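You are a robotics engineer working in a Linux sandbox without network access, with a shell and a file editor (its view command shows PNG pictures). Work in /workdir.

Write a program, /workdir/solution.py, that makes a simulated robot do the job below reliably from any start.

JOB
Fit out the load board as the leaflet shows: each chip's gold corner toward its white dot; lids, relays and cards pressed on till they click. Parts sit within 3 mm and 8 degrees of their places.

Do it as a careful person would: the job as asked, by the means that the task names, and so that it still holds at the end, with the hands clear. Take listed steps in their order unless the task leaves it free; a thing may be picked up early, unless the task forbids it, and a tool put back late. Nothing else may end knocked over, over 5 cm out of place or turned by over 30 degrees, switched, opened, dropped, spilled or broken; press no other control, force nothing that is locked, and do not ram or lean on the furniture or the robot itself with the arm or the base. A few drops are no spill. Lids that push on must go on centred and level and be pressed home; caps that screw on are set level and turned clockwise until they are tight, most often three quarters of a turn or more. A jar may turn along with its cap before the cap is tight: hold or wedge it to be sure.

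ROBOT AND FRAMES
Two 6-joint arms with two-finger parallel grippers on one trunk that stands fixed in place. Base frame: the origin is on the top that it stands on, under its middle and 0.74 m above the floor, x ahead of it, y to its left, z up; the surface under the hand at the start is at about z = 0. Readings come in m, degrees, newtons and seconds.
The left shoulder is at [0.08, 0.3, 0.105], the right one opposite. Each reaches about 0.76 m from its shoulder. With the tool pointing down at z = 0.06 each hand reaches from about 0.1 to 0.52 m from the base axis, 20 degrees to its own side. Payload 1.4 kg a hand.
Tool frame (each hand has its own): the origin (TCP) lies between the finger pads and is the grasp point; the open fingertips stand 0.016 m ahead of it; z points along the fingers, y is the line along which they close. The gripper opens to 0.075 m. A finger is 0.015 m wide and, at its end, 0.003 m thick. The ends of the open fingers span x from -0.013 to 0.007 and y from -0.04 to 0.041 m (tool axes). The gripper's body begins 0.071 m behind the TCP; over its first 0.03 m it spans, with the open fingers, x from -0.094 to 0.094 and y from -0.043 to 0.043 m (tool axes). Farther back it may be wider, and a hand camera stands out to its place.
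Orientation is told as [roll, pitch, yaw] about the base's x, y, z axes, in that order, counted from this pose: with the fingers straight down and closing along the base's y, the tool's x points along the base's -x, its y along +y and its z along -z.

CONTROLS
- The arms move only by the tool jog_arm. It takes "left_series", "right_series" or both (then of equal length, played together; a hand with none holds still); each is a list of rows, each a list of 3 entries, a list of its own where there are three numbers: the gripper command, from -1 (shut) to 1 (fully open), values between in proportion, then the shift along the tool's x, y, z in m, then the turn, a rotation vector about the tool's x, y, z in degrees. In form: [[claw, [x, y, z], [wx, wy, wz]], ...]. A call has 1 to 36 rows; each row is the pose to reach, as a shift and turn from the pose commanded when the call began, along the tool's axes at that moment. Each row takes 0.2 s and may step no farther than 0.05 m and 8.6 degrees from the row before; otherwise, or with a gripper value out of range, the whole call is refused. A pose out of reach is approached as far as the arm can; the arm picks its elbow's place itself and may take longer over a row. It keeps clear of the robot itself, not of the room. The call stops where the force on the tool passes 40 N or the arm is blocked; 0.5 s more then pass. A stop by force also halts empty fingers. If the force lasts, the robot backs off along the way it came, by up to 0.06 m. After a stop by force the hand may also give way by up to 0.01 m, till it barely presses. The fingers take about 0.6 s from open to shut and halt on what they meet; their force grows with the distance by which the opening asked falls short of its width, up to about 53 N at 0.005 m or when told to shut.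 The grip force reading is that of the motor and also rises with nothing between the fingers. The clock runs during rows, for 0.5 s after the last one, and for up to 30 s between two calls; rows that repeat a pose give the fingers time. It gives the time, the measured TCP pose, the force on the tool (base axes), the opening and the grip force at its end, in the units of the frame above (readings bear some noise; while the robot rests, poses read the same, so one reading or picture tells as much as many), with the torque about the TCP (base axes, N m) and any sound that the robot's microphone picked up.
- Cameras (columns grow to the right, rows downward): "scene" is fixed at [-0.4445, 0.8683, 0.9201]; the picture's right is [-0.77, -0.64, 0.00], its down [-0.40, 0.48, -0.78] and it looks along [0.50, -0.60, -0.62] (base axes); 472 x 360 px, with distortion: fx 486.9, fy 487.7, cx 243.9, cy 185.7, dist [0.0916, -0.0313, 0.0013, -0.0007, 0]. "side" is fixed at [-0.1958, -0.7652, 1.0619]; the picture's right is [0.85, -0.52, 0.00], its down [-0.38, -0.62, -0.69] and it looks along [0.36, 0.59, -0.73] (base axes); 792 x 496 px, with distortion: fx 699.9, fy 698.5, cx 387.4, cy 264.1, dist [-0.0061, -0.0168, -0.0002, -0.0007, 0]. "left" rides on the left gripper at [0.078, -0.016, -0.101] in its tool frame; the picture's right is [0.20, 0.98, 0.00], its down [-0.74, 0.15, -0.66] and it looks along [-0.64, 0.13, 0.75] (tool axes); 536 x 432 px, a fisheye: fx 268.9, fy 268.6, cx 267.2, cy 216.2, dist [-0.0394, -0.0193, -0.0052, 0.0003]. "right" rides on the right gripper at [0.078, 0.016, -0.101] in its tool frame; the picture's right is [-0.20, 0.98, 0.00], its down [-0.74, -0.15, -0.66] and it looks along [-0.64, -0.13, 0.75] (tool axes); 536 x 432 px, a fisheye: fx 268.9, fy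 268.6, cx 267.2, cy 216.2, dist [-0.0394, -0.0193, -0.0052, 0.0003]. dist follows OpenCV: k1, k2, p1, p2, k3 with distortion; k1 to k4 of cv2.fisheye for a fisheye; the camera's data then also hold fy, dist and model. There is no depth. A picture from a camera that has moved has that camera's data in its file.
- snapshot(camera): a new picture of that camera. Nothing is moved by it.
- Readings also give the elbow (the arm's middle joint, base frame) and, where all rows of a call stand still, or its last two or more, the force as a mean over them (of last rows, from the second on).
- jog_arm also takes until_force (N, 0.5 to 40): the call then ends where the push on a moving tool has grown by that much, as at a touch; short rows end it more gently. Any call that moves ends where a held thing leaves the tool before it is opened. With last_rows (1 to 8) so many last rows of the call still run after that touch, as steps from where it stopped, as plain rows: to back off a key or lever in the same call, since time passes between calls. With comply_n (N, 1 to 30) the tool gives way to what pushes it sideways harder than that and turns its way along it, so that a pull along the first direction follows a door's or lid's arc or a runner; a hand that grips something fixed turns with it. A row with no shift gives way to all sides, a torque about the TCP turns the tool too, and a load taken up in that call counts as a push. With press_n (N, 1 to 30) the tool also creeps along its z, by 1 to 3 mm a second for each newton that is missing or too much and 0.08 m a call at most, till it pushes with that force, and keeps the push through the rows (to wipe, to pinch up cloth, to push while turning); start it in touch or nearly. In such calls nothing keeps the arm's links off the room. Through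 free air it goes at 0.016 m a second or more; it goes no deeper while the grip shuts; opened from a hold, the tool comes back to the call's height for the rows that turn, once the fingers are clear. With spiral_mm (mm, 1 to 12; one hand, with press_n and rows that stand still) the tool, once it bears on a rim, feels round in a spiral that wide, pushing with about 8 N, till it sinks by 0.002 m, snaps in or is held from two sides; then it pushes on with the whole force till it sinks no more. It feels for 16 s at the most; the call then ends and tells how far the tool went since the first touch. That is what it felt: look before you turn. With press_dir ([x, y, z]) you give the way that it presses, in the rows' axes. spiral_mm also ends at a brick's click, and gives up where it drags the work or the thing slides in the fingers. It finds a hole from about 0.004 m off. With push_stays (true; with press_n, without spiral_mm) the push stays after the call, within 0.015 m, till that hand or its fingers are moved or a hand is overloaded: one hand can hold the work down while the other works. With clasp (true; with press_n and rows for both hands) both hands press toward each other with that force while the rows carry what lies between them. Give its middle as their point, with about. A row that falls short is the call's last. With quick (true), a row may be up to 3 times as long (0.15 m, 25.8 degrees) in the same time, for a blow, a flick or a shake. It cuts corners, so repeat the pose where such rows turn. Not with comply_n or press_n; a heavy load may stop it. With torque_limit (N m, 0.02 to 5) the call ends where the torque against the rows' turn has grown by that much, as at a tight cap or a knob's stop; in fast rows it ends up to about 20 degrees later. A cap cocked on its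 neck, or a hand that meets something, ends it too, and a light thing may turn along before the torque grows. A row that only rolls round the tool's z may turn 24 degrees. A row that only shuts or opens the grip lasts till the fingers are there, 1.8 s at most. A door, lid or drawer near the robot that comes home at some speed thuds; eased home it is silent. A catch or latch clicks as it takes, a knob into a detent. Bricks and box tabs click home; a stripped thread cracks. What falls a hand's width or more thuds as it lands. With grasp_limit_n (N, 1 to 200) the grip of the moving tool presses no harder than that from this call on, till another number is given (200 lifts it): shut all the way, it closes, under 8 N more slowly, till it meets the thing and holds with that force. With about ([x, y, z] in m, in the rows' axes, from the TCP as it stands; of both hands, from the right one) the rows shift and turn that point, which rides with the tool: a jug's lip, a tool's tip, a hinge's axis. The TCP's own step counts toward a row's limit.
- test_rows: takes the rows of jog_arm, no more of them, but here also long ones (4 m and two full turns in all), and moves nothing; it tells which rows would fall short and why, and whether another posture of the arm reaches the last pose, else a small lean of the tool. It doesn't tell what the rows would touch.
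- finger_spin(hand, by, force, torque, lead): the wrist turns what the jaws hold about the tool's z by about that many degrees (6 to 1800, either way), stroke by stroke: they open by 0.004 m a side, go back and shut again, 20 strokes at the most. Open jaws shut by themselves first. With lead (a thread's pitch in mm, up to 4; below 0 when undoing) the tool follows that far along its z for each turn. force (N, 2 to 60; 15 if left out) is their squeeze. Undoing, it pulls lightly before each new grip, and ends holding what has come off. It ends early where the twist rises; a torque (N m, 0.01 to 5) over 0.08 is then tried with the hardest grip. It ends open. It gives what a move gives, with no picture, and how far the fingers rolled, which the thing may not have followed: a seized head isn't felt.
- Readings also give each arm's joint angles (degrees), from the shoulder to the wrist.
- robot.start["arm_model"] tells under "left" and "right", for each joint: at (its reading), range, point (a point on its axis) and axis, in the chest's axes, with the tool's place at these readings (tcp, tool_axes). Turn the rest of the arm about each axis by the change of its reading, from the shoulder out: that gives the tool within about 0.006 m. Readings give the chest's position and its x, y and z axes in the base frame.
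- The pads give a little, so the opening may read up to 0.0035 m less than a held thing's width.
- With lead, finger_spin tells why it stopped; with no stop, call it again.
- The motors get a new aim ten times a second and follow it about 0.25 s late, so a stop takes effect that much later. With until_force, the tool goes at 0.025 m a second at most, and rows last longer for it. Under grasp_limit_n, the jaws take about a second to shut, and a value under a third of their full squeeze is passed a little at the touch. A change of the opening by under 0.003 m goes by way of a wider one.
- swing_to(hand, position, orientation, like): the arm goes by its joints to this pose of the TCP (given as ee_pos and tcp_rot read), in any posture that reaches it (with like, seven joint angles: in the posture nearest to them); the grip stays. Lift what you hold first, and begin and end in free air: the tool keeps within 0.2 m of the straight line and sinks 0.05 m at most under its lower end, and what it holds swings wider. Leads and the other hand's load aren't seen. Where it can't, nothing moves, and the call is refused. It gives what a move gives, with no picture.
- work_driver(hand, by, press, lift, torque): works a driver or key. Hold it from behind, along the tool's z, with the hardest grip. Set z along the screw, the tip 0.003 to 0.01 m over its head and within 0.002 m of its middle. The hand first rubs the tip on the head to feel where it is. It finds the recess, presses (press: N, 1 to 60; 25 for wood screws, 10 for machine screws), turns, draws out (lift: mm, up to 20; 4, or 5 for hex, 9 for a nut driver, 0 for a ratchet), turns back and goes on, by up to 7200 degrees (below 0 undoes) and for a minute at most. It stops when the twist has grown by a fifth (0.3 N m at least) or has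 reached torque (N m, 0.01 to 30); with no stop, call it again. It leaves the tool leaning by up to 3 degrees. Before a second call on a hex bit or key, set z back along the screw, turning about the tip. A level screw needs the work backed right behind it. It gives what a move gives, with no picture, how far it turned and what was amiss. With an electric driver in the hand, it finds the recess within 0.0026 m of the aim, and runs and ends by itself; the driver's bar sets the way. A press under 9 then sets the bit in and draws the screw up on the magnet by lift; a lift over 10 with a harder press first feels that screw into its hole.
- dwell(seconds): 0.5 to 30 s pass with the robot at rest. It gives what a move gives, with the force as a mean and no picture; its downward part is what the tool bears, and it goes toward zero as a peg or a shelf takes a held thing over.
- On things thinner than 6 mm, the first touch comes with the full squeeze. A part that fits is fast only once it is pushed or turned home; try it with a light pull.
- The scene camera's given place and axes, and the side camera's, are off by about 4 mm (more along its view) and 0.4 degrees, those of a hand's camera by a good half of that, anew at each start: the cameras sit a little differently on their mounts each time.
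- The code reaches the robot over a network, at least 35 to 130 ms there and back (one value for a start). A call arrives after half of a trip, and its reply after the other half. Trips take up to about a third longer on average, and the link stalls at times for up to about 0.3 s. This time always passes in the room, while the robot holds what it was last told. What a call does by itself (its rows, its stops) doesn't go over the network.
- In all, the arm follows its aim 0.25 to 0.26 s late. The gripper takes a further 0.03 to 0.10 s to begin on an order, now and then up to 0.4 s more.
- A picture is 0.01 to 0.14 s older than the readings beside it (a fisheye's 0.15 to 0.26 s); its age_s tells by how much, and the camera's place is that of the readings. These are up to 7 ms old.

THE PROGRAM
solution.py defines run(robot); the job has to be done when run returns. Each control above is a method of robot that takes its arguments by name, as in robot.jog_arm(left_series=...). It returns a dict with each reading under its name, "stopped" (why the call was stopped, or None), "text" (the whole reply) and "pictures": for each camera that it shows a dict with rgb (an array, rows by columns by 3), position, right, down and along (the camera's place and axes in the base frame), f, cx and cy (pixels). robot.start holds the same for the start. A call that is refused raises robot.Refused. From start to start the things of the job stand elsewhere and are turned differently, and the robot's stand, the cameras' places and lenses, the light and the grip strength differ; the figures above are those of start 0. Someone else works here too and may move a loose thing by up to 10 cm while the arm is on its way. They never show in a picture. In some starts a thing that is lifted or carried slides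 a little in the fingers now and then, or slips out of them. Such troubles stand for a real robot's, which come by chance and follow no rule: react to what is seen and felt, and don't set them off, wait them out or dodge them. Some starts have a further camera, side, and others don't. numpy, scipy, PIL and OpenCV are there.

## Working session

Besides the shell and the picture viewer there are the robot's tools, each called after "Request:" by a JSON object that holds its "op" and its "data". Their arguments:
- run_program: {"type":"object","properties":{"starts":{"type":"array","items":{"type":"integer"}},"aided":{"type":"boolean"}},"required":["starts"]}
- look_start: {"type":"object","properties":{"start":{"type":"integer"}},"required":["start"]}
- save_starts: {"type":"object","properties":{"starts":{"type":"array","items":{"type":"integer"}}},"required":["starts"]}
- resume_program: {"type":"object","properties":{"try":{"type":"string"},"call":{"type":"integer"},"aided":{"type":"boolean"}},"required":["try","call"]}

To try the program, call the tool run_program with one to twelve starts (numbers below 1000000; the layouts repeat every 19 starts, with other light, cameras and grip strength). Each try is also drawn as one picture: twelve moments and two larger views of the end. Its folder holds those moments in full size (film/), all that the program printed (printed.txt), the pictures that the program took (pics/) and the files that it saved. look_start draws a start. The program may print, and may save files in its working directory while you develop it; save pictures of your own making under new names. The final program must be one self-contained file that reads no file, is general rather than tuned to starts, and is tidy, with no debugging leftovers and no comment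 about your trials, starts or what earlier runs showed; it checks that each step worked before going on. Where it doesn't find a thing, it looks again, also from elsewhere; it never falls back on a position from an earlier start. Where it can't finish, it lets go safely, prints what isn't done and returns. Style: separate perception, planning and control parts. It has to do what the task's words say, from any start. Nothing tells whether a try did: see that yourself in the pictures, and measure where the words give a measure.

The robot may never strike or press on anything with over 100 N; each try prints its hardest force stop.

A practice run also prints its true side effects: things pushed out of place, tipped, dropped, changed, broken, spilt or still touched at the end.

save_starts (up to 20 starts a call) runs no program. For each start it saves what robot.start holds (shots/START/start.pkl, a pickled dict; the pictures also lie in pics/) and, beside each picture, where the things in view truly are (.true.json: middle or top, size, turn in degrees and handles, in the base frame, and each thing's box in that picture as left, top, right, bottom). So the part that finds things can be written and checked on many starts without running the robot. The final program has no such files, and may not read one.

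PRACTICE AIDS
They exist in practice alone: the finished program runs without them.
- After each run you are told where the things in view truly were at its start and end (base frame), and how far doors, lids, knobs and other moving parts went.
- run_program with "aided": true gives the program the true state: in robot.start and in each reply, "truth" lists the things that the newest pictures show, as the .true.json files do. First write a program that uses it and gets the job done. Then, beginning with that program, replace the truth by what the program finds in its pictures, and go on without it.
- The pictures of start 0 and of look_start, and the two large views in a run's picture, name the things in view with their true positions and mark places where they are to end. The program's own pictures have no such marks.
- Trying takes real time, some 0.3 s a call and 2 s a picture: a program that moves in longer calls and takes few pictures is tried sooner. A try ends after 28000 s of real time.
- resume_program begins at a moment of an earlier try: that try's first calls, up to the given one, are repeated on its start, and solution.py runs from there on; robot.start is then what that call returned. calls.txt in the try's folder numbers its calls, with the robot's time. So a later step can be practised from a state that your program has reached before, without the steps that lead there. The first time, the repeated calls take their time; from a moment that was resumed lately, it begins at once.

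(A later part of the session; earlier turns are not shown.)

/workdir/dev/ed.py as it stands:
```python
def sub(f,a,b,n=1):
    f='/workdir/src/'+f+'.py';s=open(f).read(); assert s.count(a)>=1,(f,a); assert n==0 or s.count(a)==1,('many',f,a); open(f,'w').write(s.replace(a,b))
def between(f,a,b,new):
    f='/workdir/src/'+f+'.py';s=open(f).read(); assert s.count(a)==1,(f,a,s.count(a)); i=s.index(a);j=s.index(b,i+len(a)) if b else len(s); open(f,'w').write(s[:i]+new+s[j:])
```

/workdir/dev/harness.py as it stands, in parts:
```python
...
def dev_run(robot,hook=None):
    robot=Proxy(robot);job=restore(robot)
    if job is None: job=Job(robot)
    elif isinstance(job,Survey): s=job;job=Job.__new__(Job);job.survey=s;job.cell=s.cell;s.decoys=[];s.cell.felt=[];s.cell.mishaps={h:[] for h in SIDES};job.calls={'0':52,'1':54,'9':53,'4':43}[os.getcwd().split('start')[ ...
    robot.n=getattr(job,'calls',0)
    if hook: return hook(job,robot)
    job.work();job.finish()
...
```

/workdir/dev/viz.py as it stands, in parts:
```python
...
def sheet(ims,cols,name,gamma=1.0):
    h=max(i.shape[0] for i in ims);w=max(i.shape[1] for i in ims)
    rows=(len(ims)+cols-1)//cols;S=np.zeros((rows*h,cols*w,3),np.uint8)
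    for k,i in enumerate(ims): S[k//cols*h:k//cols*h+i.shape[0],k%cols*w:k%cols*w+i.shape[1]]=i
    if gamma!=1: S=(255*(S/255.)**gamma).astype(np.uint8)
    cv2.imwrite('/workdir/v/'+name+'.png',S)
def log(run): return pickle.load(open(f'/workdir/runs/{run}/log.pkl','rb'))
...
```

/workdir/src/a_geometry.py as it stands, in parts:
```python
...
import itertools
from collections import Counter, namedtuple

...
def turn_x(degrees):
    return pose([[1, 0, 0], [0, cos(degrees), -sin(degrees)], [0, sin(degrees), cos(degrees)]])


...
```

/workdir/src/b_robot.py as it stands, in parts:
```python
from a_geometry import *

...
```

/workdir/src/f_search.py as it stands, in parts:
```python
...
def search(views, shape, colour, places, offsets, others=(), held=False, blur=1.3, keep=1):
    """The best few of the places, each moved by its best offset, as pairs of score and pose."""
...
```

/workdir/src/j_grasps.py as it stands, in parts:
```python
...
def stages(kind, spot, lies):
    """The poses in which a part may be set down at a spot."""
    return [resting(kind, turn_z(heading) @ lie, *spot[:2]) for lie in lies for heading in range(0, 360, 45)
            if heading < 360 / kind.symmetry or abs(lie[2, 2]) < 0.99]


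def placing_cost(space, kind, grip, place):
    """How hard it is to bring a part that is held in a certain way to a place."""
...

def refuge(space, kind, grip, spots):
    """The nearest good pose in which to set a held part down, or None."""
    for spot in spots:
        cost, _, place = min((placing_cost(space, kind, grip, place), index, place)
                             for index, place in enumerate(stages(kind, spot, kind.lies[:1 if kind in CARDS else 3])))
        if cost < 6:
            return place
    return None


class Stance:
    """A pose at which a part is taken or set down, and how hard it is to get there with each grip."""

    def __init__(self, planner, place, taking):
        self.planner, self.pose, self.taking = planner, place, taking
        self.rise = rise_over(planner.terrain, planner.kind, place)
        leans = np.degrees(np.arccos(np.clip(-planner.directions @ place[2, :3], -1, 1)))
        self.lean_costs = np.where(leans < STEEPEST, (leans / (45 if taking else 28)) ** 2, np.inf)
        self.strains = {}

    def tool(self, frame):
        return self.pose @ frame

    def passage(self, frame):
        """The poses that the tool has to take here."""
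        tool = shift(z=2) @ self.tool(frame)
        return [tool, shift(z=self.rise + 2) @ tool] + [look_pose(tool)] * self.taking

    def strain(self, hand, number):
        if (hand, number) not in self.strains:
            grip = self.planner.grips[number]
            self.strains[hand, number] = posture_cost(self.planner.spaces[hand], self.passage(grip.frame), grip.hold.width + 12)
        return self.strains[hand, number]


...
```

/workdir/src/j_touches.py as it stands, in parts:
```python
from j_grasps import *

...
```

```bash
cd /workdir/dev; python - <<'E'
from ed import *
between('j_grasps','def refuge(','class Stance:','''def refuge(space, kind, grip, spots):
    """The nearest good pose in which to set a held part down, or None. A card may be left to lie down from a lean."""
    lies = (kind.lies[0], turn_x(50)) if kind in CARDS else kind.lies[:3]
    for spot in spots:
        cost, _, place = min((placing_cost(space, kind, grip, place), index, place)
                             for index, place in enumerate(stages(kind, spot, lies)))
        if cost < 6:
            return place
    return None


''')
sub('a_geometry','from collections import Counter, namedtuple','from collections import namedtuple')
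E
cat > build.py <<'E'
import glob,re,ast,sys,collections
out=''
for f in sorted(glob.glob('/workdir/src/*.py')):
    L=[l for l in open(f).read().split('\n') if not l.rstrip().endswith('#D') and not re.match(r'from [a-z]_\w+ import \*',l)]
    out+='\n'.join(L).strip('\n')+'\n\n\n'
out=out.rstrip('\n')+'\n'
tree=ast.parse(out)
names=collections.Counter(re.findall(r'[A-Za-z_]\w*',out))
defs=[n.name for n in ast.walk(tree) if isinstance(n,(ast.FunctionDef,ast.ClassDef))]+[n.id for n in ast.walk(tree) if isinstance(n,ast.Name) and isinstance(n.ctx,ast.Store)]+[n.attr for n in ast.walk(tree) if isinstance(n,ast.Attribute) and isinstance(n.ctx,ast.Store)]
print('used once:',sorted({d for d in defs if names[d]==1}))
import builtins
known=set(defs)|set(dir(builtins))|{a.arg for n in ast.walk(tree) if isinstance(n,ast.arguments) for a in n.args+n.kwonlyargs+[x for x in (n.vararg,n.kwarg) if x]}|{a.asname or a.name for n in ast.walk(tree) if isinstance(n,(ast.Import,ast.ImportFrom)) for a in n.names}|{n.name for n in ast.walk(tree) if isinstance(n,ast.ExceptHandler)}
print('unknown:',{n.id for n in ast.walk(tree) if isinstance(n,ast.Name) and n.id not in known})
print('lines',out.count('\n'),'long',[i+1 for i,l in enumerate(out.split('\n')) if len(l)>130])
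open(sys.argv[1] if len(sys.argv)>1 else '/workdir/solution.py','w').write(out)
E
cat > devsol.sh <<'E'
cat > /workdir/solution.py <<'F'
import sys;sys.path[:0]=['/workdir/dev']
from harness import dev_run
def run(robot): dev_run(robot)
F
E
python build.py /tmp/built.py; sh devsol.sh; free -m; df -h /workdir | tail -1; du -sh /workdir/runs /workdir/ck
```

```text
used once: ['PLAY', 'SAG']
unknown: set()
lines 2676 long [2471]
               total        used        free      shared  buff/cache   available
Mem:            3987         350        3466          13         389        3636
Swap:              0           0           0
/dev/vda        252G  2.7G   79G   4% /
706M	/workdir/runs
201M	/workdir/ck
```

Request:
{"op": "run_program", "data": {"starts": [3,7,10,16], "aided": true}}

```text
start 3: the program ran to its end; ended at 1200 s after 695 calls; force stops 0; side effects: none; picture: runs/027_start3/film.png
truly, at the start (base frame, m): contact block middle [0.192, 0.487, 0.009], turned -69.0 degrees; chip nest middle [0.416, 0.241, 0.007], turned 147.0 degrees; set-up chip middle [0.297, -0.058, 0.025], turned -90.0 degrees; heat sink middle [0.097, -0.078, 0.014], turned 127.0 degrees; contact block middle [0.431, 0.43, 0.009], turned -41.0 degrees; chip nest middle [0.379, 0.523, 0.007], turned -56.0 degrees; set-up chip middle [0.297, -0.106, 0.025], turned 0.0 degrees; heat sink middle [0.09, 0.008, 0.014], turned 147.0 degrees; socket lid middle [0.416, 0.087, 0.005], turned -59.0 degrees; socket lid middle [0.341, 0.423, 0.005], turned -45.0 degrees; orange relay middle [0.169, 0.103, 0.015], turned -71.0 degrees; white relay middle [0.077, 0.111, 0.015], turned 155.0 degrees; orange relay middle [0.448, 0.025, 0.015], turned -13.0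 degrees; orange relay middle [0.22, -0.196, 0.015], turned -171.0 degrees; red plug-in card middle [0.489, -0.104, 0.004], turned -50.0 degrees; yellow plug-in card middle [0.499, -0.235, 0.004], turned -137.0 degrees
truly, at the end (base frame, m): contact block middle [0.264, 0.219, 0.022], turned -90.0 degrees; chip nest middle [0.264, 0.131, 0.03], turned -90.0 degrees; set-up chip middle [0.264, 0.22, 0.033], turned -90.0 degrees; heat sink middle [0.264, 0.219, 0.049], turned 158.0 degrees; contact block middle [0.264, 0.131, 0.022], turned -90.0 degrees; chip nest middle [0.264, 0.219, 0.03], turned -90.0 degrees; set-up chip middle [0.265, 0.131, 0.033], turned -90.0 degrees; heat sink middle [0.263, 0.13, 0.049], turned 147.0 degrees; socket lid middle [0.264, 0.131, 0.041], turned 90.0 degrees; socket lid middle [0.264, 0.219, 0.041], turned -90.0 degrees; orange relay middle [0.33, 0.232, 0.029], turned -90.0 degrees; white relay middle [0.33, 0.194, 0.03], turned -91.0 degrees; orange relay middle [0.33, 0.118, 0.03], turned -90.0 degrees; orange relay middle [0.33, 0.156, 0.03], turned -91.0 degrees; red plug-in card middle [0.29, 0.283, 0.04], turned -90.0 degrees; yellow plug-in card middle [0.29, 0.067, 0.04], turned -90.0 degrees
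The board is fitted out.

start 7: the program ran to its end; ended at 1184 s after 639 calls; force stops 1, the hardest at 41 N; side effects: none; picture: runs/027_start7/film.png
truly, at the start (base frame, m): contact block middle [0.444, 0.154, 0.009], turned 101.0 degrees; chip nest middle [0.259, 0.327, 0.007], turned -64.0 degrees; set-up chip middle [0.301, -0.143, 0.025], turned -91.0 degrees; heat sink middle [0.459, -0.188, 0.014], turned -79.0 degrees; contact block middle [0.334, 0.444, 0.009], turned -28.0 degrees; chip nest middle [0.173, 0.332, 0.007], turned 100.0 degrees; set-up chip middle [0.301, -0.191, 0.025], turned -1.0 degrees; heat sink middle [0.348, -0.105, 0.018], turned 13.0 degrees; socket lid middle [0.38, 0.363, 0.005], turned 141.0 degrees; socket lid middle [0.496, 0.336, 0.005], turned -73.0 degrees; orange relay middle [0.181, -0.073, 0.015], turned -60.0 degrees; white relay middle [0.138, -0.123, 0.015], turned -116.0 degrees; orange relay middle [0.431, 0.011, 0.015], turned -96.0 degrees; orange relay middle [0.347, -0.289, 0.015], turned 119.0 degrees; red plug-in card middle [0.113, 0.006, 0.004], turned 0.0 degrees; yellow plug-in card middle [0.414, -0.057, 0.011], turned -90.0 degrees
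truly, at the end (base frame, m): contact block middle [0.264, 0.031, 0.022], turned 90.0 degrees; chip nest middle [0.264, 0.119, 0.03], turned -90.0 degrees; set-up chip middle [0.264, 0.119, 0.033], turned -90.0 degrees; heat sink middle [0.264, 0.032, 0.049], turned -48.0 degrees; contact block middle [0.264, 0.119, 0.022], turned -90.0 degrees; chip nest middle [0.264, 0.031, 0.03], turned -91.0 degrees; set-up chip middle [0.264, 0.031, 0.033], turned -91.0 degrees; heat sink middle [0.264, 0.119, 0.049], turned 43.0 degrees; socket lid middle [0.264, 0.119, 0.041], turned 90.0 degrees; socket lid middle [0.264, 0.031, 0.041], turned 89.0 degrees; orange relay middle [0.33, 0.132, 0.029], turned -90.0 degrees; white relay middle [0.33, 0.094, 0.029], turned -90.0 degrees; orange relay middle [0.33, 0.018, 0.029], turned -90.0 degrees; orange relay middle [0.33, 0.056, 0.03], turned 90.0 degrees; red plug-in card middle [0.29, 0.183, 0.039], turned -90.0 degrees; yellow plug-in card middle [0.29, -0.033, 0.039], turned 90.0 degrees
The board is fitted out.

start 10: the program ran to its end; ended at 920 s after 532 calls; force stops 1, the hardest at 40 N; side effects: none; picture: runs/027_start10/film.png
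truly, at the start (base frame, m): contact block middle [0.447, 0.34, 0.009], turned 11.0 degrees; chip nest middle [0.421, 0.094, 0.007], turned -49.0 degrees; set-up chip middle [0.297, -0.058, 0.025], turned -90.0 degrees; heat sink middle [0.148, -0.044, 0.014], turned -138.0 degrees; contact block middle [0.308, 0.49, 0.009], turned -177.0 degrees; chip nest middle [0.328, 0.379, 0.007], turned -31.0 degrees; set-up chip middle [0.297, -0.106, 0.025], turned 0.0 degrees; heat sink middle [0.31, -0.172, 0.014], turned -69.0 degrees; socket lid middle [0.448, 0.199, 0.005], turned -5.0 degrees; socket lid middle [0.21, 0.564, 0.005], turned 7.0 degrees; orange relay middle [0.194, 0.146, 0.015], turned 106.0 degrees; white relay middle [0.442, -0.197, 0.015], turned 0.0 degrees; orange relay middle [0.135, 0.113, 0.015], turned -57.0 degrees; orange relay middle [0.464, -0.121, 0.015], turned -113.0 degrees; red plug-in card middle [0.126, -0.133, 0.004], turned -110.0 degrees; yellow plug-in card middle [0.443, -0.033, 0.004], turned -7.0 degrees
truly, at the end (base frame, m): contact block middle [0.264, 0.131, 0.022], turned -90.0 degrees; chip nest middle [0.264, 0.219, 0.03], turned 90.0 degrees; set-up chip middle [0.264, 0.219, 0.033], turned -90.0 degrees; heat sink middle [0.264, 0.219, 0.049], turned -138.0 degrees; contact block middle [0.264, 0.219, 0.022], turned 90.0 degrees; chip nest middle [0.264, 0.131, 0.03], turned -90.0 degrees; set-up chip middle [0.264, 0.132, 0.033], turned -90.0 degrees; heat sink middle [0.264, 0.131, 0.049], turned -39.0 degrees; socket lid middle [0.264, 0.131, 0.041], turned -89.0 degrees; socket lid middle [0.264, 0.219, 0.041], turned -90.0 degrees; orange relay middle [0.33, 0.156, 0.029], turned -90.0 degrees; white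 relay middle [0.33, 0.194, 0.03], turned -91.0 degrees; orange relay middle [0.33, 0.232, 0.03], turned -90.0 degrees; orange relay middle [0.33, 0.118, 0.03], turned -91.0 degrees; red plug-in card middle [0.29, 0.283, 0.04], turned -90.0 degrees; yellow plug-in card middle [0.29, 0.067, 0.04], turned -91.0 degrees
The board is fitted out.

start 16: the program ran to its end; ended at 1152 s after 659 calls; force stops 0; side effects: none; picture: runs/027_start16/film.png
truly, at the start (base frame, m): contact block middle [0.115, 0.622, 0.009], turned 81.0 degrees; chip nest middle [0.191, 0.73, 0.007], turned -20.0 degrees; set-up chip middle [0.297, 0.142, 0.025], turned -90.0 degrees; heat sink middle [0.095, 0.024, 0.014], turned 78.0 degrees; contact block middle [0.41, 0.683, 0.009], turned 168.0 degrees; chip nest middle [0.442, 0.783, 0.007], turned 171.0 degrees; set-up chip middle [0.297, 0.094, 0.025], turned 0.0 degrees; heat sink middle [0.463, 0.014, 0.014], turned -7.0 degrees; socket lid middle [0.4, 0.579, 0.005], turned 109.0 degrees; socket lid middle [0.301, 0.575, 0.005], turned -50.0 degrees; orange relay middle [0.441, 0.29, 0.015], turned -98.0 degrees; white relay middle [0.462, 0.161, 0.015], turned 157.0 degrees; orange relay middle [0.158, 0.153, 0.015], turned -105.0 degrees; orange relay middle [0.164, 0.241, 0.015], turned 131.0 degrees; red plug-in card middle [0.39, 0.078, 0.028], turned 0.0 degrees; yellow plug-in card middle [0.386, 0.469, 0.004], turned 177.0 degrees
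truly, at the end (base frame, m): contact block middle [0.264, 0.419, 0.022], turned -90.0 degrees; chip nest middle [0.264, 0.419, 0.03], turned -90.0 degrees; set-up chip middle [0.263, 0.42, 0.033], turned -90.0 degrees; heat sink middle [0.264, 0.419, 0.049], turned 79.0 degrees; contact block middle [0.264, 0.331, 0.022], turned 90.0 degrees; chip nest middle [0.264, 0.331, 0.03], turned 90.0 degrees; set-up chip middle [0.264, 0.332, 0.033], turned -90.0 degrees; heat sink middle [0.264, 0.331, 0.049], turned -6.0 degrees; socket lid middle [0.264, 0.331, 0.041], turned 90.0 degrees; socket lid middle [0.264, 0.419, 0.041], turned -90.0 degrees; orange relay middle [0.33, 0.356, 0.03], turned 90.0 degrees; white relay middle [0.33, 0.394, 0.03], turned -90.0 degrees; orange relay middle [0.33, 0.432, 0.029], turned -90.0 degrees; orange relay middle [0.33, 0.318, 0.029], turned 90.0 degrees; red plug-in card middle [0.401, 0.377, 0.004], turned -46.0 degrees; yellow plug-in card middle [0.29, 0.266, 0.04], turned 90.0 degrees
Not done: red card in J1
```

```bash
cd /workdir; ls runs/027_start16 | grep -v jpg; cat > dev/dg.py <<'E'
import sys,glob,re
for d in sorted(sum([glob.glob(f'/workdir/runs/{a}*') for a in sys.argv[1:]],[])):
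    try: L=open(d+'/log.txt').read().split('\n')
    except FileNotFoundError: continue
    out=[];cur='';last=0;fl=[]
    for l in L:
        n=int(l.split('#')[-1]) if '#' in l else 0
        if l.startswith('CK'):
            out.append(f"{l.split()[1][:2]}:{n-last}{''.join(fl)}");last=n;fl=[];cpu=l.split('cpu')[1].split()[0]
        elif l.startswith('TROUBLE') or l.startswith('NO PLAN'): fl.append(f' <{re.sub("TROUBLE |Stopped|Lost|the ","",l)[:60]}>')
        elif l.startswith('  spiral'): fl.append('@')
        elif 'DRAG' in l: fl.append('D')
        elif "('stage" in l: fl.append('s')
        elif "('final" in l: fl.append('f')
        elif l.startswith(' top press'): fl.append('T')
        elif l.startswith(' SEAT'):
            q=float(re.search(r' (\d\.\d+) \[',l).group(1)) if re.search(r' (\d\.\d+) \[',l) else 0
            if q<1.95: fl.append(f'(q{q})')
        elif l.startswith('  tilt'):
            t=float(l.split()[1]);fl.append(f'w{t:.0f}')
    print(d.split('/')[-1],'cpu',cpu if out else '',' '.join(out),''.join(fl))
E
python dev/dg.py 027
```

```text
calls.txt
film
film.png
log.txt
pics
printed.txt
solution.py
trace.txt
027_start10 cpu 126 su:52 0:28f 1:22f 2:18f 3:23f 4:22f 5:25f 6:21f 7:23f 8:21f 9:21f 10:25f 11:46f <('part has turned in fingers') #312>f 12:27f 13:34f <('orange relay is not where it was seen') #378>f 14:75fw-89w-89 <('no clear way') #438> <again ('stopped in row 2 (left hand): force on tool passed i>fw-3 15:48sfw-13@ 
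027_start16 cpu 166 su:46 0:24f 1:23f 2:19f 3:37sf 4:27f 5:23f 6:22f 7:23f 8:17f 9:41f@@ 10:25f 11:30f 12:31f 13:30f 14:208f@@@ <('part does not go in') #500> <again ('out of reach') #503> <again ('out of reach') #507> <again ('out of reach') #509> <again ('out of reach') #513>fDDDDDs <('out of reach') #563>Ds <('out of reach') #581>Ds <('out of reach') #598>Ds 15:32fw-5@ 
027_start3 cpu 137 su:51 0:23f 1:21f 2:23f 3:22f 4:26f 5:40f@ 6:22f 7:23f 8:112f@@@ <('part does not go in') #321>f@ 9:22f 10:21f 11:24f 12:36f@ 13:124f@@TT(q0.88)(q0.9)(q1.05) <('orange relay does not sit in its seat') #555>f 14:50sfw-4 15:54sfw-8 
027_start7 cpu 176 su:50 0:20f 1:20f 2:18f 3:25f(q1.82) 4:22f 5:35sf 6:25f 7:24f 8:23f 9:25f 10:26f 11:24f 12:27f 13:29f 14:27fw-5 15:218fw-90w-90 <('stopped in row 28 (right hand): force on tool passed its l>sfw-83w-79 <('part has turned in fingers') #506>ffDfw-99w-99 <('out of reach') #554>fw-99w31 <('out of reach') #591> <again ('no clear way') #594> <again ('no clear way') #596>f <('yellow card is not where it was seen') #603>fw-11 
```

```bash
cd /workdir; cat > dev/lg.py <<'E'
import sys,glob
# lg.py run from to [exclude,...]
d=glob.glob(f'/workdir/runs/{sys.argv[1]}')[0];a,b=int(sys.argv[2]),int(sys.argv[3]);ex=sys.argv[4].split(',') if len(sys.argv)>4 else ['board','  now']
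for l in open(d+'/log.txt'):
    if a<=int(l.split('#')[-1])<=b and not any(e in l for e in ex if e): print(l.rstrip()[:175])
E
python dev/lg.py 027_start10 409 460; awk '($1>=418 && $1<=440)' runs/027_start10/trace.txt | cut -c1-250;  python - <<E
import sys,glob,cv2;sys.path[:0]=['/workdir/dev']
from viz import sheet
fs=sorted(glob.glob('/workdir/runs/027_start10/s*swivel*.jpg'))[:6]
sheet([cv2.imread(f) for f in fs],3,'sv')
E
```

```text
 inspect 2.57 [ 0.57 -1.62 -0.02  0.97 -0.36 -0.18] #414
 down [-0.33 -0.44 -1.27  0.02 -0.1   0.2 ] #417
 closed 54.9 [-0.58 -0.19 -1.33  0.04  0.1   0.29] #418
  held 0.76 278 [-0.63 -0.08 -0.24  0.14  0.75 -0.38] #422
  loosened [ -0.09 -10.97   8.32] 55.7 6.0 #424
  swung [-1.23  4.04  1.09] 55.8 5.7 #425
  held 0.83 279 [ 3.09 -0.05  2.16  0.59 89.03  0.3 ] #429
  tilt -89.03 [ 0.1  -0.83 45.37] true [([285, 297, 76], -121.0, 89)] #429
  held 0.76 279 [-0.63  0.03  1.34  0.05  1.63 -0.07] #431
  loosened [ -0.43 -11.25   7.82] 55.6 5.3 #433
  swung [-1.07  3.94  0.74] 55.7 5.9 #434
  held 0.84 279 [ 3.15 -0.06  2.22  0.59 88.93  0.45] #438
  tilt -88.93 [ 0.1  -0.86 45.36] true [([286, 296, 77], -125.0, 89)] #438
TROUBLE Stopped('no clear way') #438
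  held 0.84 280 [-0.29  0.03  0.77 -0.11  0.55  0.02] #442
TROUBLE again Stopped('stopped in row 2 (left hand): the force on the tool passed its limit at 40 N (the readings are from after the stop); the commanded pose is now the measu
  held 0.83 279 [-0.07  0.01  0.13 -0.08  0.17 -0.01] #449
 set down [ 0.26  0.78  0.22  0.22 -0.39  0.1 ] [0.12 0.26 0.8 ] #451
red card in J1 at [160. 196.   4.] left 1.9 ('final', 8, 90, 56, 72) #454
 inspect 2.6 [ 1.22  1.35 -0.32  1.09  0.38 -0.06] #457
 down [-0.29 -0.01 -0.03  0.05 -0.36 -0.11] #460
418 731.7 jog l 2  [83.9, 47.1, 0.0, 61.0, 65.4, 87.1, -22.2] P [116, -149, 22] F [-0.6, 3.5, 0.9] M [-0.07, -0.05, -0.01] w 54.9
419 733.0 jog l 3  [84.0, 47.0, 0.0, 56.8, 69.9, 87.1, -22.2] P [115, -148, 41] F [0.3, 0.1, -2.2] M [-0.04, -0.03, 0.01] w 54.9
420 741.2 jog l 36  [-10.3, -3.9, 0.0, 117.1, 77.8, 46.9, -100.7] P [287, 258, 105] F [2.7, 1.2, 0.8] M [0.09, 0.01, 0.03] w 54.9
421 742.5 jog l 3  [-10.4, -2.4, 0.0, 122.2, 71.5, 46.8, -100.8] P [286, 258, 77] F [-0.2, 0.6, 2.1] M [0.07, 0.03, -0.01] w 54.9
422 snap 
423 744.3 jog l 4  [-9.8, -2.0, 0.0, 126.3, 65.9, 45.8, -99.3] P [286, 253, 59] F [1.4, 4.6, 9.7] M [0.05, 0.2, -0.15] w 54.9
424 745.3 jog l 2 {'grasp_limit_n': 2.5} [-10.0, -2.3, 0.0, 126.6, 65.5, 45.5, -99.0] P [286, 253, 59] F [-0.2, 2.2, 7.9] M [0.05, 0.21, -0.1] w 55.7
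425 748.8 jog l 14  [14.9, -5.7, 0.0, 123.1, 63.3, 90.5, -71.0] P [286, 285, 68] F [-1.6, 0.3, -0.1] M [-0.07, 0.03, -0.01] w 55.8
426 749.8 jog l 2  [14.8, -5.4, 0.0, 123.1, 63.4, 90.5, -71.0] P [285, 285, 68] F [-1.3, 0.1, -1.4] M [0.0, -0.02, 0.01] w 55.8
427 750.8 jog l 2 {'grasp_limit_n': 200.0} [14.9, -5.4, 0.0, 123.1, 63.4, 90.6, -70.9] P [285, 285, 68] F [-0.2, 0.7, -0.8] M [-0.03, 0.03, -0.01] w 54.8
428 752.2 jog l 4  [15.9, -6.2, 0.0, 119.2, 68.1, 90.6, -69.8] P [284, 281, 87] F [-0.1, 0.5, -1.8] M [0.0, -0.04, -0.01] w 54.8
429 snap 
430 755.8 jog l 10  [-10.1, -3.3, 0.0, 123.2, 70.4, 47.0, -99.9] P [285, 257, 76] F [0.5, -1.0, 1.4] M [0.05, 0.03, 0.01] w 54.8
431 snap 
432 757.3 jog l 3  [-10.0, -2.5, 0.0, 126.7, 65.6, 45.6, -99.0] P [285, 253, 59] F [0.0, 2.5, 7.5] M [0.02, 0.19, -0.12] w 54.8
433 758.8 jog l 2 {'grasp_limit_n': 2.5} [-10.1, -2.2, 0.0, 126.7, 65.7, 45.4, -99.1] P [285, 253, 59] F [-2.0, 2.1, 8.4] M [0.04, 0.16, -0.06] w 55.6
434 762.2 jog l 14  [14.8, -5.5, 0.0, 123.0, 63.4, 90.5, -71.1] P [285, 285, 68] F [-1.9, 1.6, -1.0] M [0.0, -0.05, -0.05] w 55.7
435 763.2 jog l 2  [14.8, -5.5, 0.0, 123.0, 63.4, 90.5, -71.2] P [285, 285, 68] F [0.2, 0.2, 0.0] M [-0.02, 0.0, -0.02] w 55.7
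436 764.2 jog l 2 {'grasp_limit_n': 200.0} [14.7, -5.5, 0.0, 123.0, 63.5, 90.5, -71.2] P [285, 285, 68] F [0.4, 0.7, -0.5] M [0.0, 0.01, 0.01] w 54.8
437 765.6 jog l 4  [16.1, -6.0, 0.0, 118.8, 68.4, 90.5, -69.8] P [285, 280, 88] F [0.1, 0.6, -2.0] M [-0.02, 0.02, -0.03] w 54.8
438 snap 
439 768.5 jog l 2  [16.0, -6.0, 0.0, 118.8, 68.4, 90.5, -69.8] P [285, 280, 89] F [0.6, 0.6, -1.4] M [-0.02, 0.01, 0.02] w 54.8
440 769.7 jog l 3  [16.1, -6.4, 0.0, 115.5, 72.1, 90.5, -69.7] P [284, 280, 104] F [0.3, 0.3, -1.2] M [-0.02, 0.01, -0.03] w 54.8
```

View /workdir/v/sv.png

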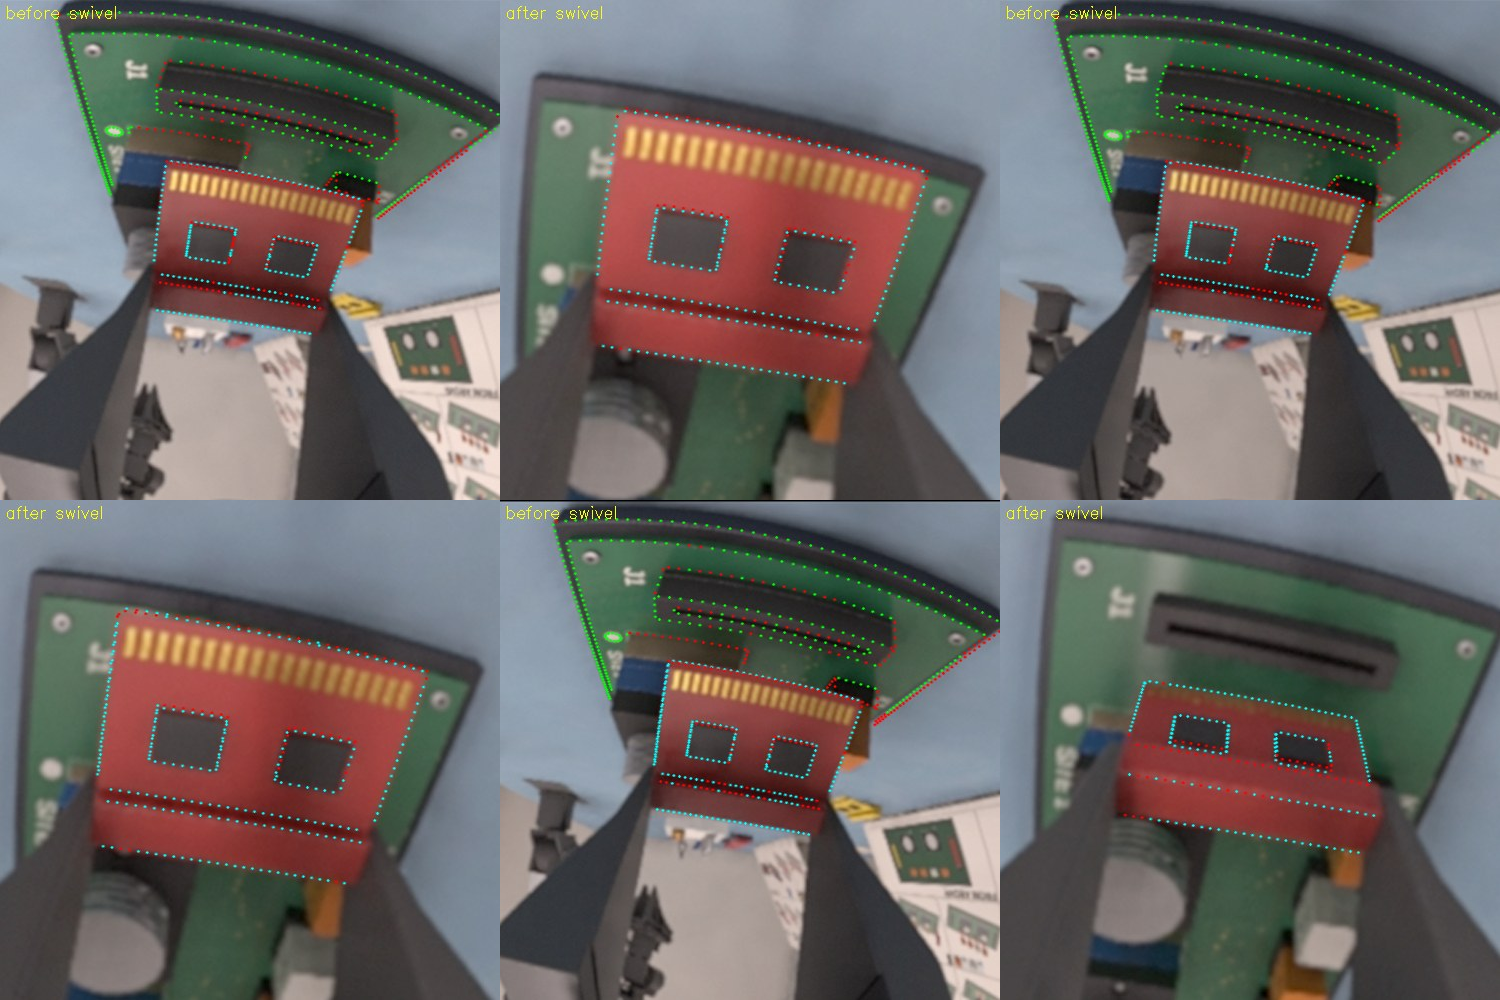

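```bash
cd /workdir; awk '($1>=441 && $1<=448)' runs/027_start10/trace.txt | cut -c1-200; echo; python dev/lg.py 027_start7 421 640 | grep -v "down\|closed\|held\|loosened" ; grep -n "stopped" runs/027_start7/trace.txt | cut -c1-260
```

```text
441 774.2 jog l 18  [36.4, -20.0, 0.0, 141.8, 53.7, 94.6, 40.4] P [176, 196, 31] F [1.1, -1.0, 1.6] M [0.0, 0.01, 0.03] w 54.8
442 snap 
443 775.4 jog l 2  [37.0, -20.3, 0.0, 144.2, 51.0, 95.3, 40.7] P [175, 197, 22] F [1.9, -0.3, -0.5] M [-0.01, 0.02, 0.01] w 54.8
444 776.3 jog l 2  [36.9, -20.3, 0.0, 145.2, 49.7, 95.2, 40.6] P [175, 197, 17] F [0.7, 1.1, 0.8] M [-0.11, -0.03, -0.01] w 54.8 stops so far: 1, the hardest at 40 N stopped in row 2 (left hand): the 
445 777.1 swi l 0  [36.9, -20.3, 0.0, 145.2, 49.7, 95.2, 40.6] P [175, 197, 17] F [-0.7, -0.6, 0.7] M [-0.05, 0.0, 0.01] w 54.8 stops so far: 1, the hardest at 40 N
446 778.1 jog l 2  [36.9, -20.3, 0.0, 145.2, 49.7, 95.2, 40.6] P [175, 197, 17] F [0.0, -0.1, 0.2] M [-0.07, -0.02, 0.03] w 54.8 stops so far: 1, the hardest at 40 N
447 779.3 jog l 3  [36.7, -21.7, 0.0, 142.3, 54.0, 95.2, 40.5] P [175, 198, 33] F [-1.5, -1.5, -1.8] M [-0.06, -0.04, -0.03] w 54.8 stops so far: 1, the hardest at 40 N
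448 780.5 jog l 2  [36.7, -21.5, 0.0, 142.4, 53.7, 95.0, 40.5] P [175, 197, 32] F [-1.5, 0.2, 1.2] M [0.01, 0.0, -0.02] w 54.8 stops so far: 1, the hardest at 40 N

 inspect 2.68 [ 1.24 -0.14 -0.1   1.8  -0.16  0.27] #424
  swung [ 0.47 -4.28  3.69] 55.6 6.2 #434
  tilt -90.31 [-0.08  5.56 44.87] true [([289, -47, 84], -105.0, 91)] #438
  swung [ 0.5  -4.9   3.29] 55.5 5.7 #443
  tilt -90.32 [-0.06  5.06 44.9 ] true [([290, -47, 82], -117.0, 91)] #447
TROUBLE Stopped('stopped in row 28 (right hand): the force on the tool passed its limit at 41 N (the readings are from after the stop); the commanded pose is now the measured 
yellow card in J2 at [387.  75.   4.] left 3.6 ('stage [171.  76.   1.]', 0, 0, 56, 62) #458
 inspect 2.53 [ 0.51 -1.78 -0.49 -1.07  0.69 -0.56] #463
yellow card in J2 at [144.  75.   4.] right 1.7 ('final', 0, 82, 56, 72) #476
 inspect 2.68 [ 2.93  0.79 -3.51  0.53 -0.68 -0.49] #481
  swung [ 0.03 -5.07  3.56] 55.6 5.6 #491
  tilt -82.57 [-0.07 -1.84 46.15] true [([289, -45, 77], 96.0, 83)] #495
  swung [ 0.05 -4.42  3.89] 55.7 6.3 #500
  tilt -79.3 [-0.05 -1.03 46.43] true [([290, -45, 76], 89.0, 78)] #504
TROUBLE Stopped('the part has turned in the fingers') #506
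yellow card in J2 at [388.  76.  16.] right 1.9 ('final', 25, 75, 56, 72) #515
 inspect 2.64 [ 1.05  7.35 -7.06 32.32  0.   -0.01] #518
yellow card in J2 at [383.  77.   5.] right 2.9 ('final', 15, 98, 56, 72) #518
 inspect 1.96 [  6.37  34.16  44.66 117.95  12.22   2.54] #521
yellow card in J2 at [391.  86.  20.] left 9.3 DRAG [-17.5  -30.31   0.  ] #521
 inspect 2.62 [  -9.58  -24.57   51.56 -117.75  -12.02   -2.5 ] #526
yellow card in J2 at [382.  77.   4.] right 3.0 ('final', 15, 98, 56, 72) #526
 inspect 2.66 [ 2.04  2.39  2.97 -0.06 -0.12 -0.31] #531
  swung [-0.34 -4.65  3.3 ] 55.5 4.8 #540
  tilt -99.08 [-0.14  0.92 47.05] true [([287, -45, 83], -94.0, 100)] #544
  swung [ 0.77 -4.22  2.86] 55.6 5.5 #549
  tilt -98.73 [-0.15  0.69 47.15] true [([290, -45, 82], -88.0, 100)] #553
TROUBLE Stopped('out of reach') #554
yellow card in J2 at [388.  75.   4.] right 3.1 ('final', 15, 98, 56, 72) #565
 inspect 2.66 [-2.47  3.07  1.77  0.38 -0.05 -0.28] #568
  swung [-0.16 -4.86  2.99] 56.0 4.8 #577
  tilt -98.81 [-0.02  3.12 47.19] true [([288, -46, 85], -97.0, 100)] #581
  swung [-0.26 -3.92  2.61] 55.7 5.0 #586
  tilt 30.94 [-0.05 -3.08 43.6 ] true [([289, -44, 86], -90.0, 102)] #590
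TROUBLE Stopped('out of reach') #591
TROUBLE again Stopped('no clear way') #594
TROUBLE again Stopped('no clear way') #596
yellow card in J2 at [ 224. -128.   33.] right 0.5 ('final', 2, 0, 10.5, 26.5) #600
 inspect 1.11 [-38.71   9.24  -8.68  64.48  62.16  73.73] #603
TROUBLE Lost('the yellow card is not where it was seen') #603
 find yellow card [(np.float64(2.61), [238.0, -194.0, 17.0], np.float64(0.15))] #607
yellow card in J2 at [ 238. -194.   17.] right 1.8 ('final', 1, 82, 56, 72) #607
 inspect 2.68 [ 0.69  0.79  0.05  0.94 -0.08 -0.15] #610
  swung [1.92 4.34 3.54] 55.6 4.4 #620
  tilt -11.32 [-0.19 -3.68 44.93] true [([292, -18, 59], 90.0, 10)] #624
  in [ 0.39 -0.18  8.48] 10.0 [1.8, 1.3, 7.4] #629
  pushed [-0.01 -0.04  6.36] [1.0, 0.5, 10.6] #630
  home [ 0.29 -0.13  6.77] [2.5, 1.3, 8.6] #631
   press [275.2  -33.78  75.  ] [-1.7, -2.7, 9.6] False #632
   press [274.85 -33.82  72.22] [0.2, -0.5, 11.3] False #633
   press [274.55 -33.67  69.73] [0.3, 0.4, 15.4] True #634
  released [-0.14  0.25  2.21] True #637
 SEAT yellow card in J2 2.36 [ 0.3   0.64  0.96  0.42 -0.67 -0.15] #638
 TRUTH [14. -1. -0.] 90.0 1 [0.016, 0.063] #638
CK 15 call 638 t 1176.1 cpu 176 #638
448:448 810.0 jog r 28  [19.9, 3.7, 0.0, 162.0, -89.5, 18.1, 9.3] P [270, -53, 132] F [-1.9, -1.9, 2.2] M [0.03, -0.05, 0.05] w 55.1 stops so far: 1, the hardest at 41 N stopped in row 28 (right hand): the force on the tool passed its limit at 41 N (the readin
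```

```bash
cd /workdir; grep -v "^ *$" runs/027_start7/calls.txt | sed -n '447,449p' | cut -c1-300; awk '($1>=446 && $1<=450)' runs/027_start7/trace.txt | cut -c1-200;  python dev/lg.py 027_start10 438 452 ''; python dev/lg.py 027_start10 296 316 '';  python dev/lg.py 027_start3 262 345 | grep -v "held"
```

```text
447 802.9 s snapshot
448 810.0 s jog_arm
449 810.9 s swing_to
446 802.8 jog r 4  [55.9, 24.2, 0.0, 80.6, 70.7, 88.9, -33.5] P [281, -12, 98] F [-0.5, -1.0, -2.9] M [0.02, -0.05, 0.03] w 55.1
447 snap 
448 810.0 jog r 28  [19.9, 3.7, 0.0, 162.0, -89.5, 18.1, 9.3] P [270, -53, 132] F [-1.9, -1.9, 2.2] M [0.03, -0.05, 0.05] w 55.1 stops so far: 1, the hardest at 41 N stopped in row 28 (right hand): th
449 810.9 swi r 0  [19.8, 3.3, 0.0, 161.9, -89.1, 18.1, 9.2] P [270, -54, 133] F [1.3, -1.3, 0.1] M [-0.36, 0.06, 0.08] w 55.1 stops so far: 1, the hardest at 41 N
450 811.9 jog r 2  [20.0, 3.2, 0.0, 161.9, -88.8, 18.3, 9.0] P [270, -53, 133] F [1.5, -1.4, 2.1] M [-0.19, -0.02, 0.13] w 55.1 stops so far: 1, the hardest at 41 N
  held 0.84 279 [ 3.15 -0.06  2.22  0.59 88.93  0.45] #438
  tilt -88.93 [ 0.1  -0.86 45.36] true [([286, 296, 77], -125.0, 89)] #438
TROUBLE Stopped('no clear way') #438
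  held 0.84 280 [-0.29  0.03  0.77 -0.11  0.55  0.02] #442
TROUBLE again Stopped('stopped in row 2 (left hand): the force on the tool passed its limit at 40 N (the readings are from after the stop); the commanded pose is now the measu
  held 0.83 279 [-0.07  0.01  0.13 -0.08  0.17 -0.01] #449
 set down [ 0.26  0.78  0.22  0.22 -0.39  0.1 ] [0.12 0.26 0.8 ] #451
  home [-0.18 -0.26  4.61] [0.1, 1.0, 7.2] #296
   press [333.16 229.39  42.23] [-2.0, 1.1, 7.9] True #297
  released [-0.44 -0.18  1.42] True #300
  board fit 0.89 784 #301
 SEAT orange relay in K1 2.38 [-0.23 -0.04  1.2  -0.95  0.54  0.21] #301
 TRUTH [-5.  3.  0.] -90.0 2 [0.015, 0.045] #301
CK 10 call 301 t 523.8 cpu 95 #301
white relay in K2 at [ 444. -200.   15.] right 2.3 ('final', 30, 30, 16, 32) #301
 inspect 2.34 [-0.23 -2.02 -0.43 -1.35  0.56 -0.  ] #305
 down [0.71 0.08 0.41 0.24 0.36 0.05] #308
 closed 14.9 [ 0.23 -0.01  0.55  0.29  0.16  0.14] #309
  held 0.74 49 [ 0.07  0.02 -1.66 -0.03 -2.08  0.07] #312
  board fit 0.84 424 #312
  board [ 0.3   1.23  0.29  0.12 -0.25  0.01] #312
TROUBLE Stopped('the part has turned in the fingers') #312
  held 0.77 42 [-3.08 -0.37  4.31  0.52 -1.47 -0.22] #316
  in [ 0.81 -0.58  6.99] 10.0 [1.6, -0.6, 6.6] #269
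  home [ 0.82 -1.01  6.68] [3.2, -0.4, 8.5] #270
  pushed [ 1.38 -0.81  6.29] [2.0, 0.3, 12.1] #271
  pushed [ 1.78 -0.6   6.  ] [1.7, -0.5, 16.4] #272
  pushed [ 2.05 -0.72  5.82] [1.1, -0.5, 20.9] #273
  spiral [-0.18 -0.47  7.51] [0.0, 0.2, 1.6] #276
  home [ 0.91 -0.38  6.38] [4.0, 0.2, 11.2] #277
  pushed [ 1.22 -0.23  6.1 ] [3.6, 0.9, 13.0] #278
  pushed [ 1.58 -0.31  5.91] [2.9, 0.1, 17.4] #279
  pushed [ 2.24 -0.36  5.33] [1.9, -0.2, 20.9] #280
  in [ 1.75 -0.03  7.28] 10.0 [1.6, 0.2, 6.3] #286
  pushed [ 2.16 -0.12  6.9 ] [3.8, -0.1, 11.7] #287
  home [ 1.78 -0.38  6.8 ] [4.0, 0.0, 10.4] #288
  pushed [ 1.95 -0.36  6.4 ] [3.8, -0.4, 15.3] #289
  pushed [ 2.   -0.07  6.52] [2.1, 0.9, 17.5] #290
  pushed [ 2.29 -0.11  6.22] [1.3, 0.7, 20.3] #291
  spiral [-0.02 -0.61  8.13] [0.9, 1.0, 0.0] #294
  home [ 1.2  -0.69  7.19] [3.6, 1.8, 7.9] #295
  pushed [ 1.66 -0.33  6.91] [3.6, 0.1, 12.0] #296
  pushed [ 2.07 -0.25  6.72] [2.7, -0.7, 16.0] #297
  pushed [ 2.61 -0.07  6.45] [1.0, -0.9, 18.3] #298
  in [1.31 0.12 6.66] 10.0 [3.0, -0.1, 5.6] #308
  home [ 1.37 -0.23  6.34] [4.1, -0.5, 10.3] #309
  pushed [ 1.59 -0.27  5.76] [3.4, -0.4, 14.0] #310
  pushed [ 1.95 -0.16  5.57] [1.5, 0.1, 15.6] #311
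  pushed [ 2.12 -0.31  5.28] [1.7, 1.0, 21.7] #312
  spiral [ 0.11 -0.66  7.28] [-1.2, 2.1, 0.1] #315
  home [ 1.42 -0.92  6.32] [5.8, -1.1, 10.3] #316
  pushed [ 1.79 -0.67  6.05] [1.7, 0.1, 12.6] #317
  pushed [ 2.18 -0.22  5.87] [2.3, -0.6, 15.8] #318
  pushed [2.23 0.02 5.19] [1.3, 0.7, 17.4] #319
TROUBLE Stopped('the part does not go in') #321
 set down [ 1.33 -1.44  0.25 -0.06  0.12 -0.06] [ 1.33 -1.44  0.25] #327
heat sink on site 1 at [172. 171.  14.] left 0.5 ('final', 0, 0, 32, 48) #330
 inspect 2.31 [-1.49 -1.37 -0.13 -0.57 -0.24 -0.  ] #333
 down [ 0.26 -0.06 -0.72 -0.18  0.33  0.15] #334
 closed 30.4 [ 0.71  0.14  0.38 -0.08  0.42  0.21] #335
  in [-0.91  0.32  9.06] 10.0 [3.1, -0.6, 9.5] #345
```

```bash
cd /workdir; python dev/lg.py 027_start3 250 356 'pushed,home,board fit' | cut -c1-110 | head -70; ls runs/027_start3/*seat_heat*; python - <<E
import sys,glob,cv2;sys.path[:0]=['/workdir/dev']
from viz import sheet
fs=sorted(glob.glob('/workdir/runs/027_start3/s*seat_heat*.jpg'))
sheet([cv2.resize(cv2.imread(f)[100:400,100:400],(500,500),interpolation=cv2.INTER_CUBIC) for f in [fs[0],fs[1],fs[4],fs[-4],fs[-3],fs[-1]]],3,'sv')
E
```

```text
  released [ 0.34  0.25 -0.11] True #250
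 SEAT socket lid on site 2 2.25 [ 0.17  0.23  0.18 -0.21 -0.2  -0.2 ] #251
 TRUTH [ 8. -2. -1.] 90.0 0 [0.036, 0.045] #251
CK 7 call 251 t 436.9 cpu 75 #251
heat sink on site 1 at [ 88. -74.  16.] left 0.5 ('final', 0, 0, 32, 48) #251
 inspect 2.38 [-0.41 -0.08 -0.35 -0.07 -0.09  0.  ] #254
 down [-0.63 -0.81  0.55  0.14 -0.23 -0.37] #257
 closed 30.3 [-0.98 -2.37 -0.52  0.44 -0.25 -0.21] #258
  held 0.7 67 [-1.19 -0.05 -0.37 -0.37 -6.52 -0.05] #261
  board [-0.81  0.36 -0.32 -0.1   0.12  0.05] #261
  now [ 0.95  1.24 11.67] 0.22 #262
  now [-0.87  0.49 11.24] 0.43 #263
  now [-0.07  0.28 12.16] 0.18 #264
  held 0.78 67 [-0.36  0.17  0.19 -0.29 -1.4  -0.01] #265
  board [-1.57 -0.04  0.22  0.15  0.2  -0.1 ] #265
  now [ 0.19  0.53 12.06] 0.44 #266
  now [ 0.02  0.43 12.13] 0.15 #267
  held 0.8 67 [ 0.06  0.07 -0.   -0.21 -0.47 -0.02] #268
  board [ 0.24  0.3  -0.08 -0.03  0.09  0.13] #268
  in [ 0.81 -0.58  6.99] 10.0 [1.6, -0.6, 6.6] #269
  spiral [-0.18 -0.47  7.51] [0.0, 0.2, 1.6] #276
  held 0.83 67 [-0.01  0.01  0.03 -0.25  0.03 -0.03] #283
  board [-0.56 -0.02  0.08  0.11  0.05 -0.19] #283
  now [-0.1  -0.43 11.03] 0.11 #284
  held 0.86 67 [ 0.    0.06 -0.03 -0.2  -0.02 -0.02] #285
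  board [ 0.03 -0.23 -0.58 -0.12 -0.08  0.18] #285
  in [ 1.75 -0.03  7.28] 10.0 [1.6, 0.2, 6.3] #286
  spiral [-0.02 -0.61  8.13] [0.9, 1.0, 0.0] #294
  held 0.82 67 [ 0.12 -0.05 -0.12 -0.18  0.08 -0.03] #301
  board [-0.15 -0.04  0.63  0.12  0.02 -0.15] #301
  now [ 0.12 -0.77 12.06] 0.18 #302
  now [-0.38  0.18 11.85] 0.28 #303
  held 0.83 67 [-0.07  0.    0.08 -0.11  0.27 -0.02] #304
  board [ 0.67  0.54  0.13 -0.08  0.04  0.15] #304
  now [-1.24 -0.01 10.49] 0.29 #305
  now [-0.93  0.08 11.89] 0.55 #306
  now [ 0.81  0.11 12.92] 0.12 #307
  in [1.31 0.12 6.66] 10.0 [3.0, -0.1, 5.6] #308
  spiral [ 0.11 -0.66  7.28] [-1.2, 2.1, 0.1] #315
TROUBLE Stopped('the part does not go in') #321
  held 0.81 69 [ 0.13 -0.14 -0.14 -0.21 -0.61 -0.05] #325
 set down [ 1.33 -1.44  0.25 -0.06  0.12 -0.06] [ 1.33 -1.44  0.25] #327
heat sink on site 1 at [172. 171.  14.] left 0.5 ('final', 0, 0, 32, 48) #330
 inspect 2.31 [-1.49 -1.37 -0.13 -0.57 -0.24 -0.  ] #333
 down [ 0.26 -0.06 -0.72 -0.18  0.33  0.15] #334
 closed 30.4 [ 0.71  0.14  0.38 -0.08  0.42  0.21] #335
  held 0.9 67 [ 0.37  0.02 -0.26 -0.18  0.41  0.  ] #338
  board [-0.56  0.69 -0.39  0.11 -0.04  0.35] #338
  now [-0.63  0.38 11.4 ] 0.63 #339
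  now [ 1.55 -0.28 11.32] 0.06 #340
  now [-1.69 -0.06 10.7 ] 0.49 #341
  held 0.93 67 [ 0.09  0.02 -0.13 -0.06 -0.03  0.  ] #342
  board [-0.37 -0.2   0.04 -0.05  0.04 -0.1 ] #342
  now [ 0.06 -0.06 11.21] 0.14 #343
  held 0.94 67 [-0.09  0.03  0.11 -0.03 -0.01  0.  ] #344
  board [ 0.41  0.08 -0.06  0.01 -0.07 -0.09] #344
  in [-0.91  0.32  9.06] 10.0 [3.1, -0.6, 9.5] #345
  spiral [-2.09 -1.44  9.54] [-0.3, 0.0, 1.3] #349
  held 0.93 67 [ 0.15 -0.03 -0.11  0.16  0.12 -0.  ] #352
  board [-1.03 -0.44  0.26  0.01  0.09 -0.1 ] #352
  now [-2.24  0.42 12.31] 0.39 #353
  now [ 0.26 -0.61 12.01] 0.16 #354
  now [-0.24  0.95 12.21] 0.18 #355
  held 0.93 67 [-0.11  0.05  0.1  -0.03 -0.06  0.01] #356
  board [ 0.83  0.54 -0.26 -0.06 -0.07  0.18] #356
runs/027_start3/s039_seat_heat_sink.jpg
runs/027_start3/s040_seat_heat_sink.jpg
runs/027_start3/s041_seat_heat_sink.jpg
runs/027_start3/s042_seat_heat_sink.jpg
runs/027_start3/s043_seat_heat_sink.jpg
runs/027_start3/s044_seat_heat_sink.jpg
runs/027_start3/s045_seat_heat_sink.jpg
runs/027_start3/s048_seat_heat_sink.jpg
runs/027_start3/s049_seat_heat_sink.jpg
runs/027_start3/s050_seat_heat_sink.jpg
runs/027_start3/s051_seat_heat_sink.jpg
runs/027_start3/s052_seat_heat_sink.jpg
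runs/027_start3/s055_seat_heat_sink.jpg
runs/027_start3/s056_seat_heat_sink.jpg
```

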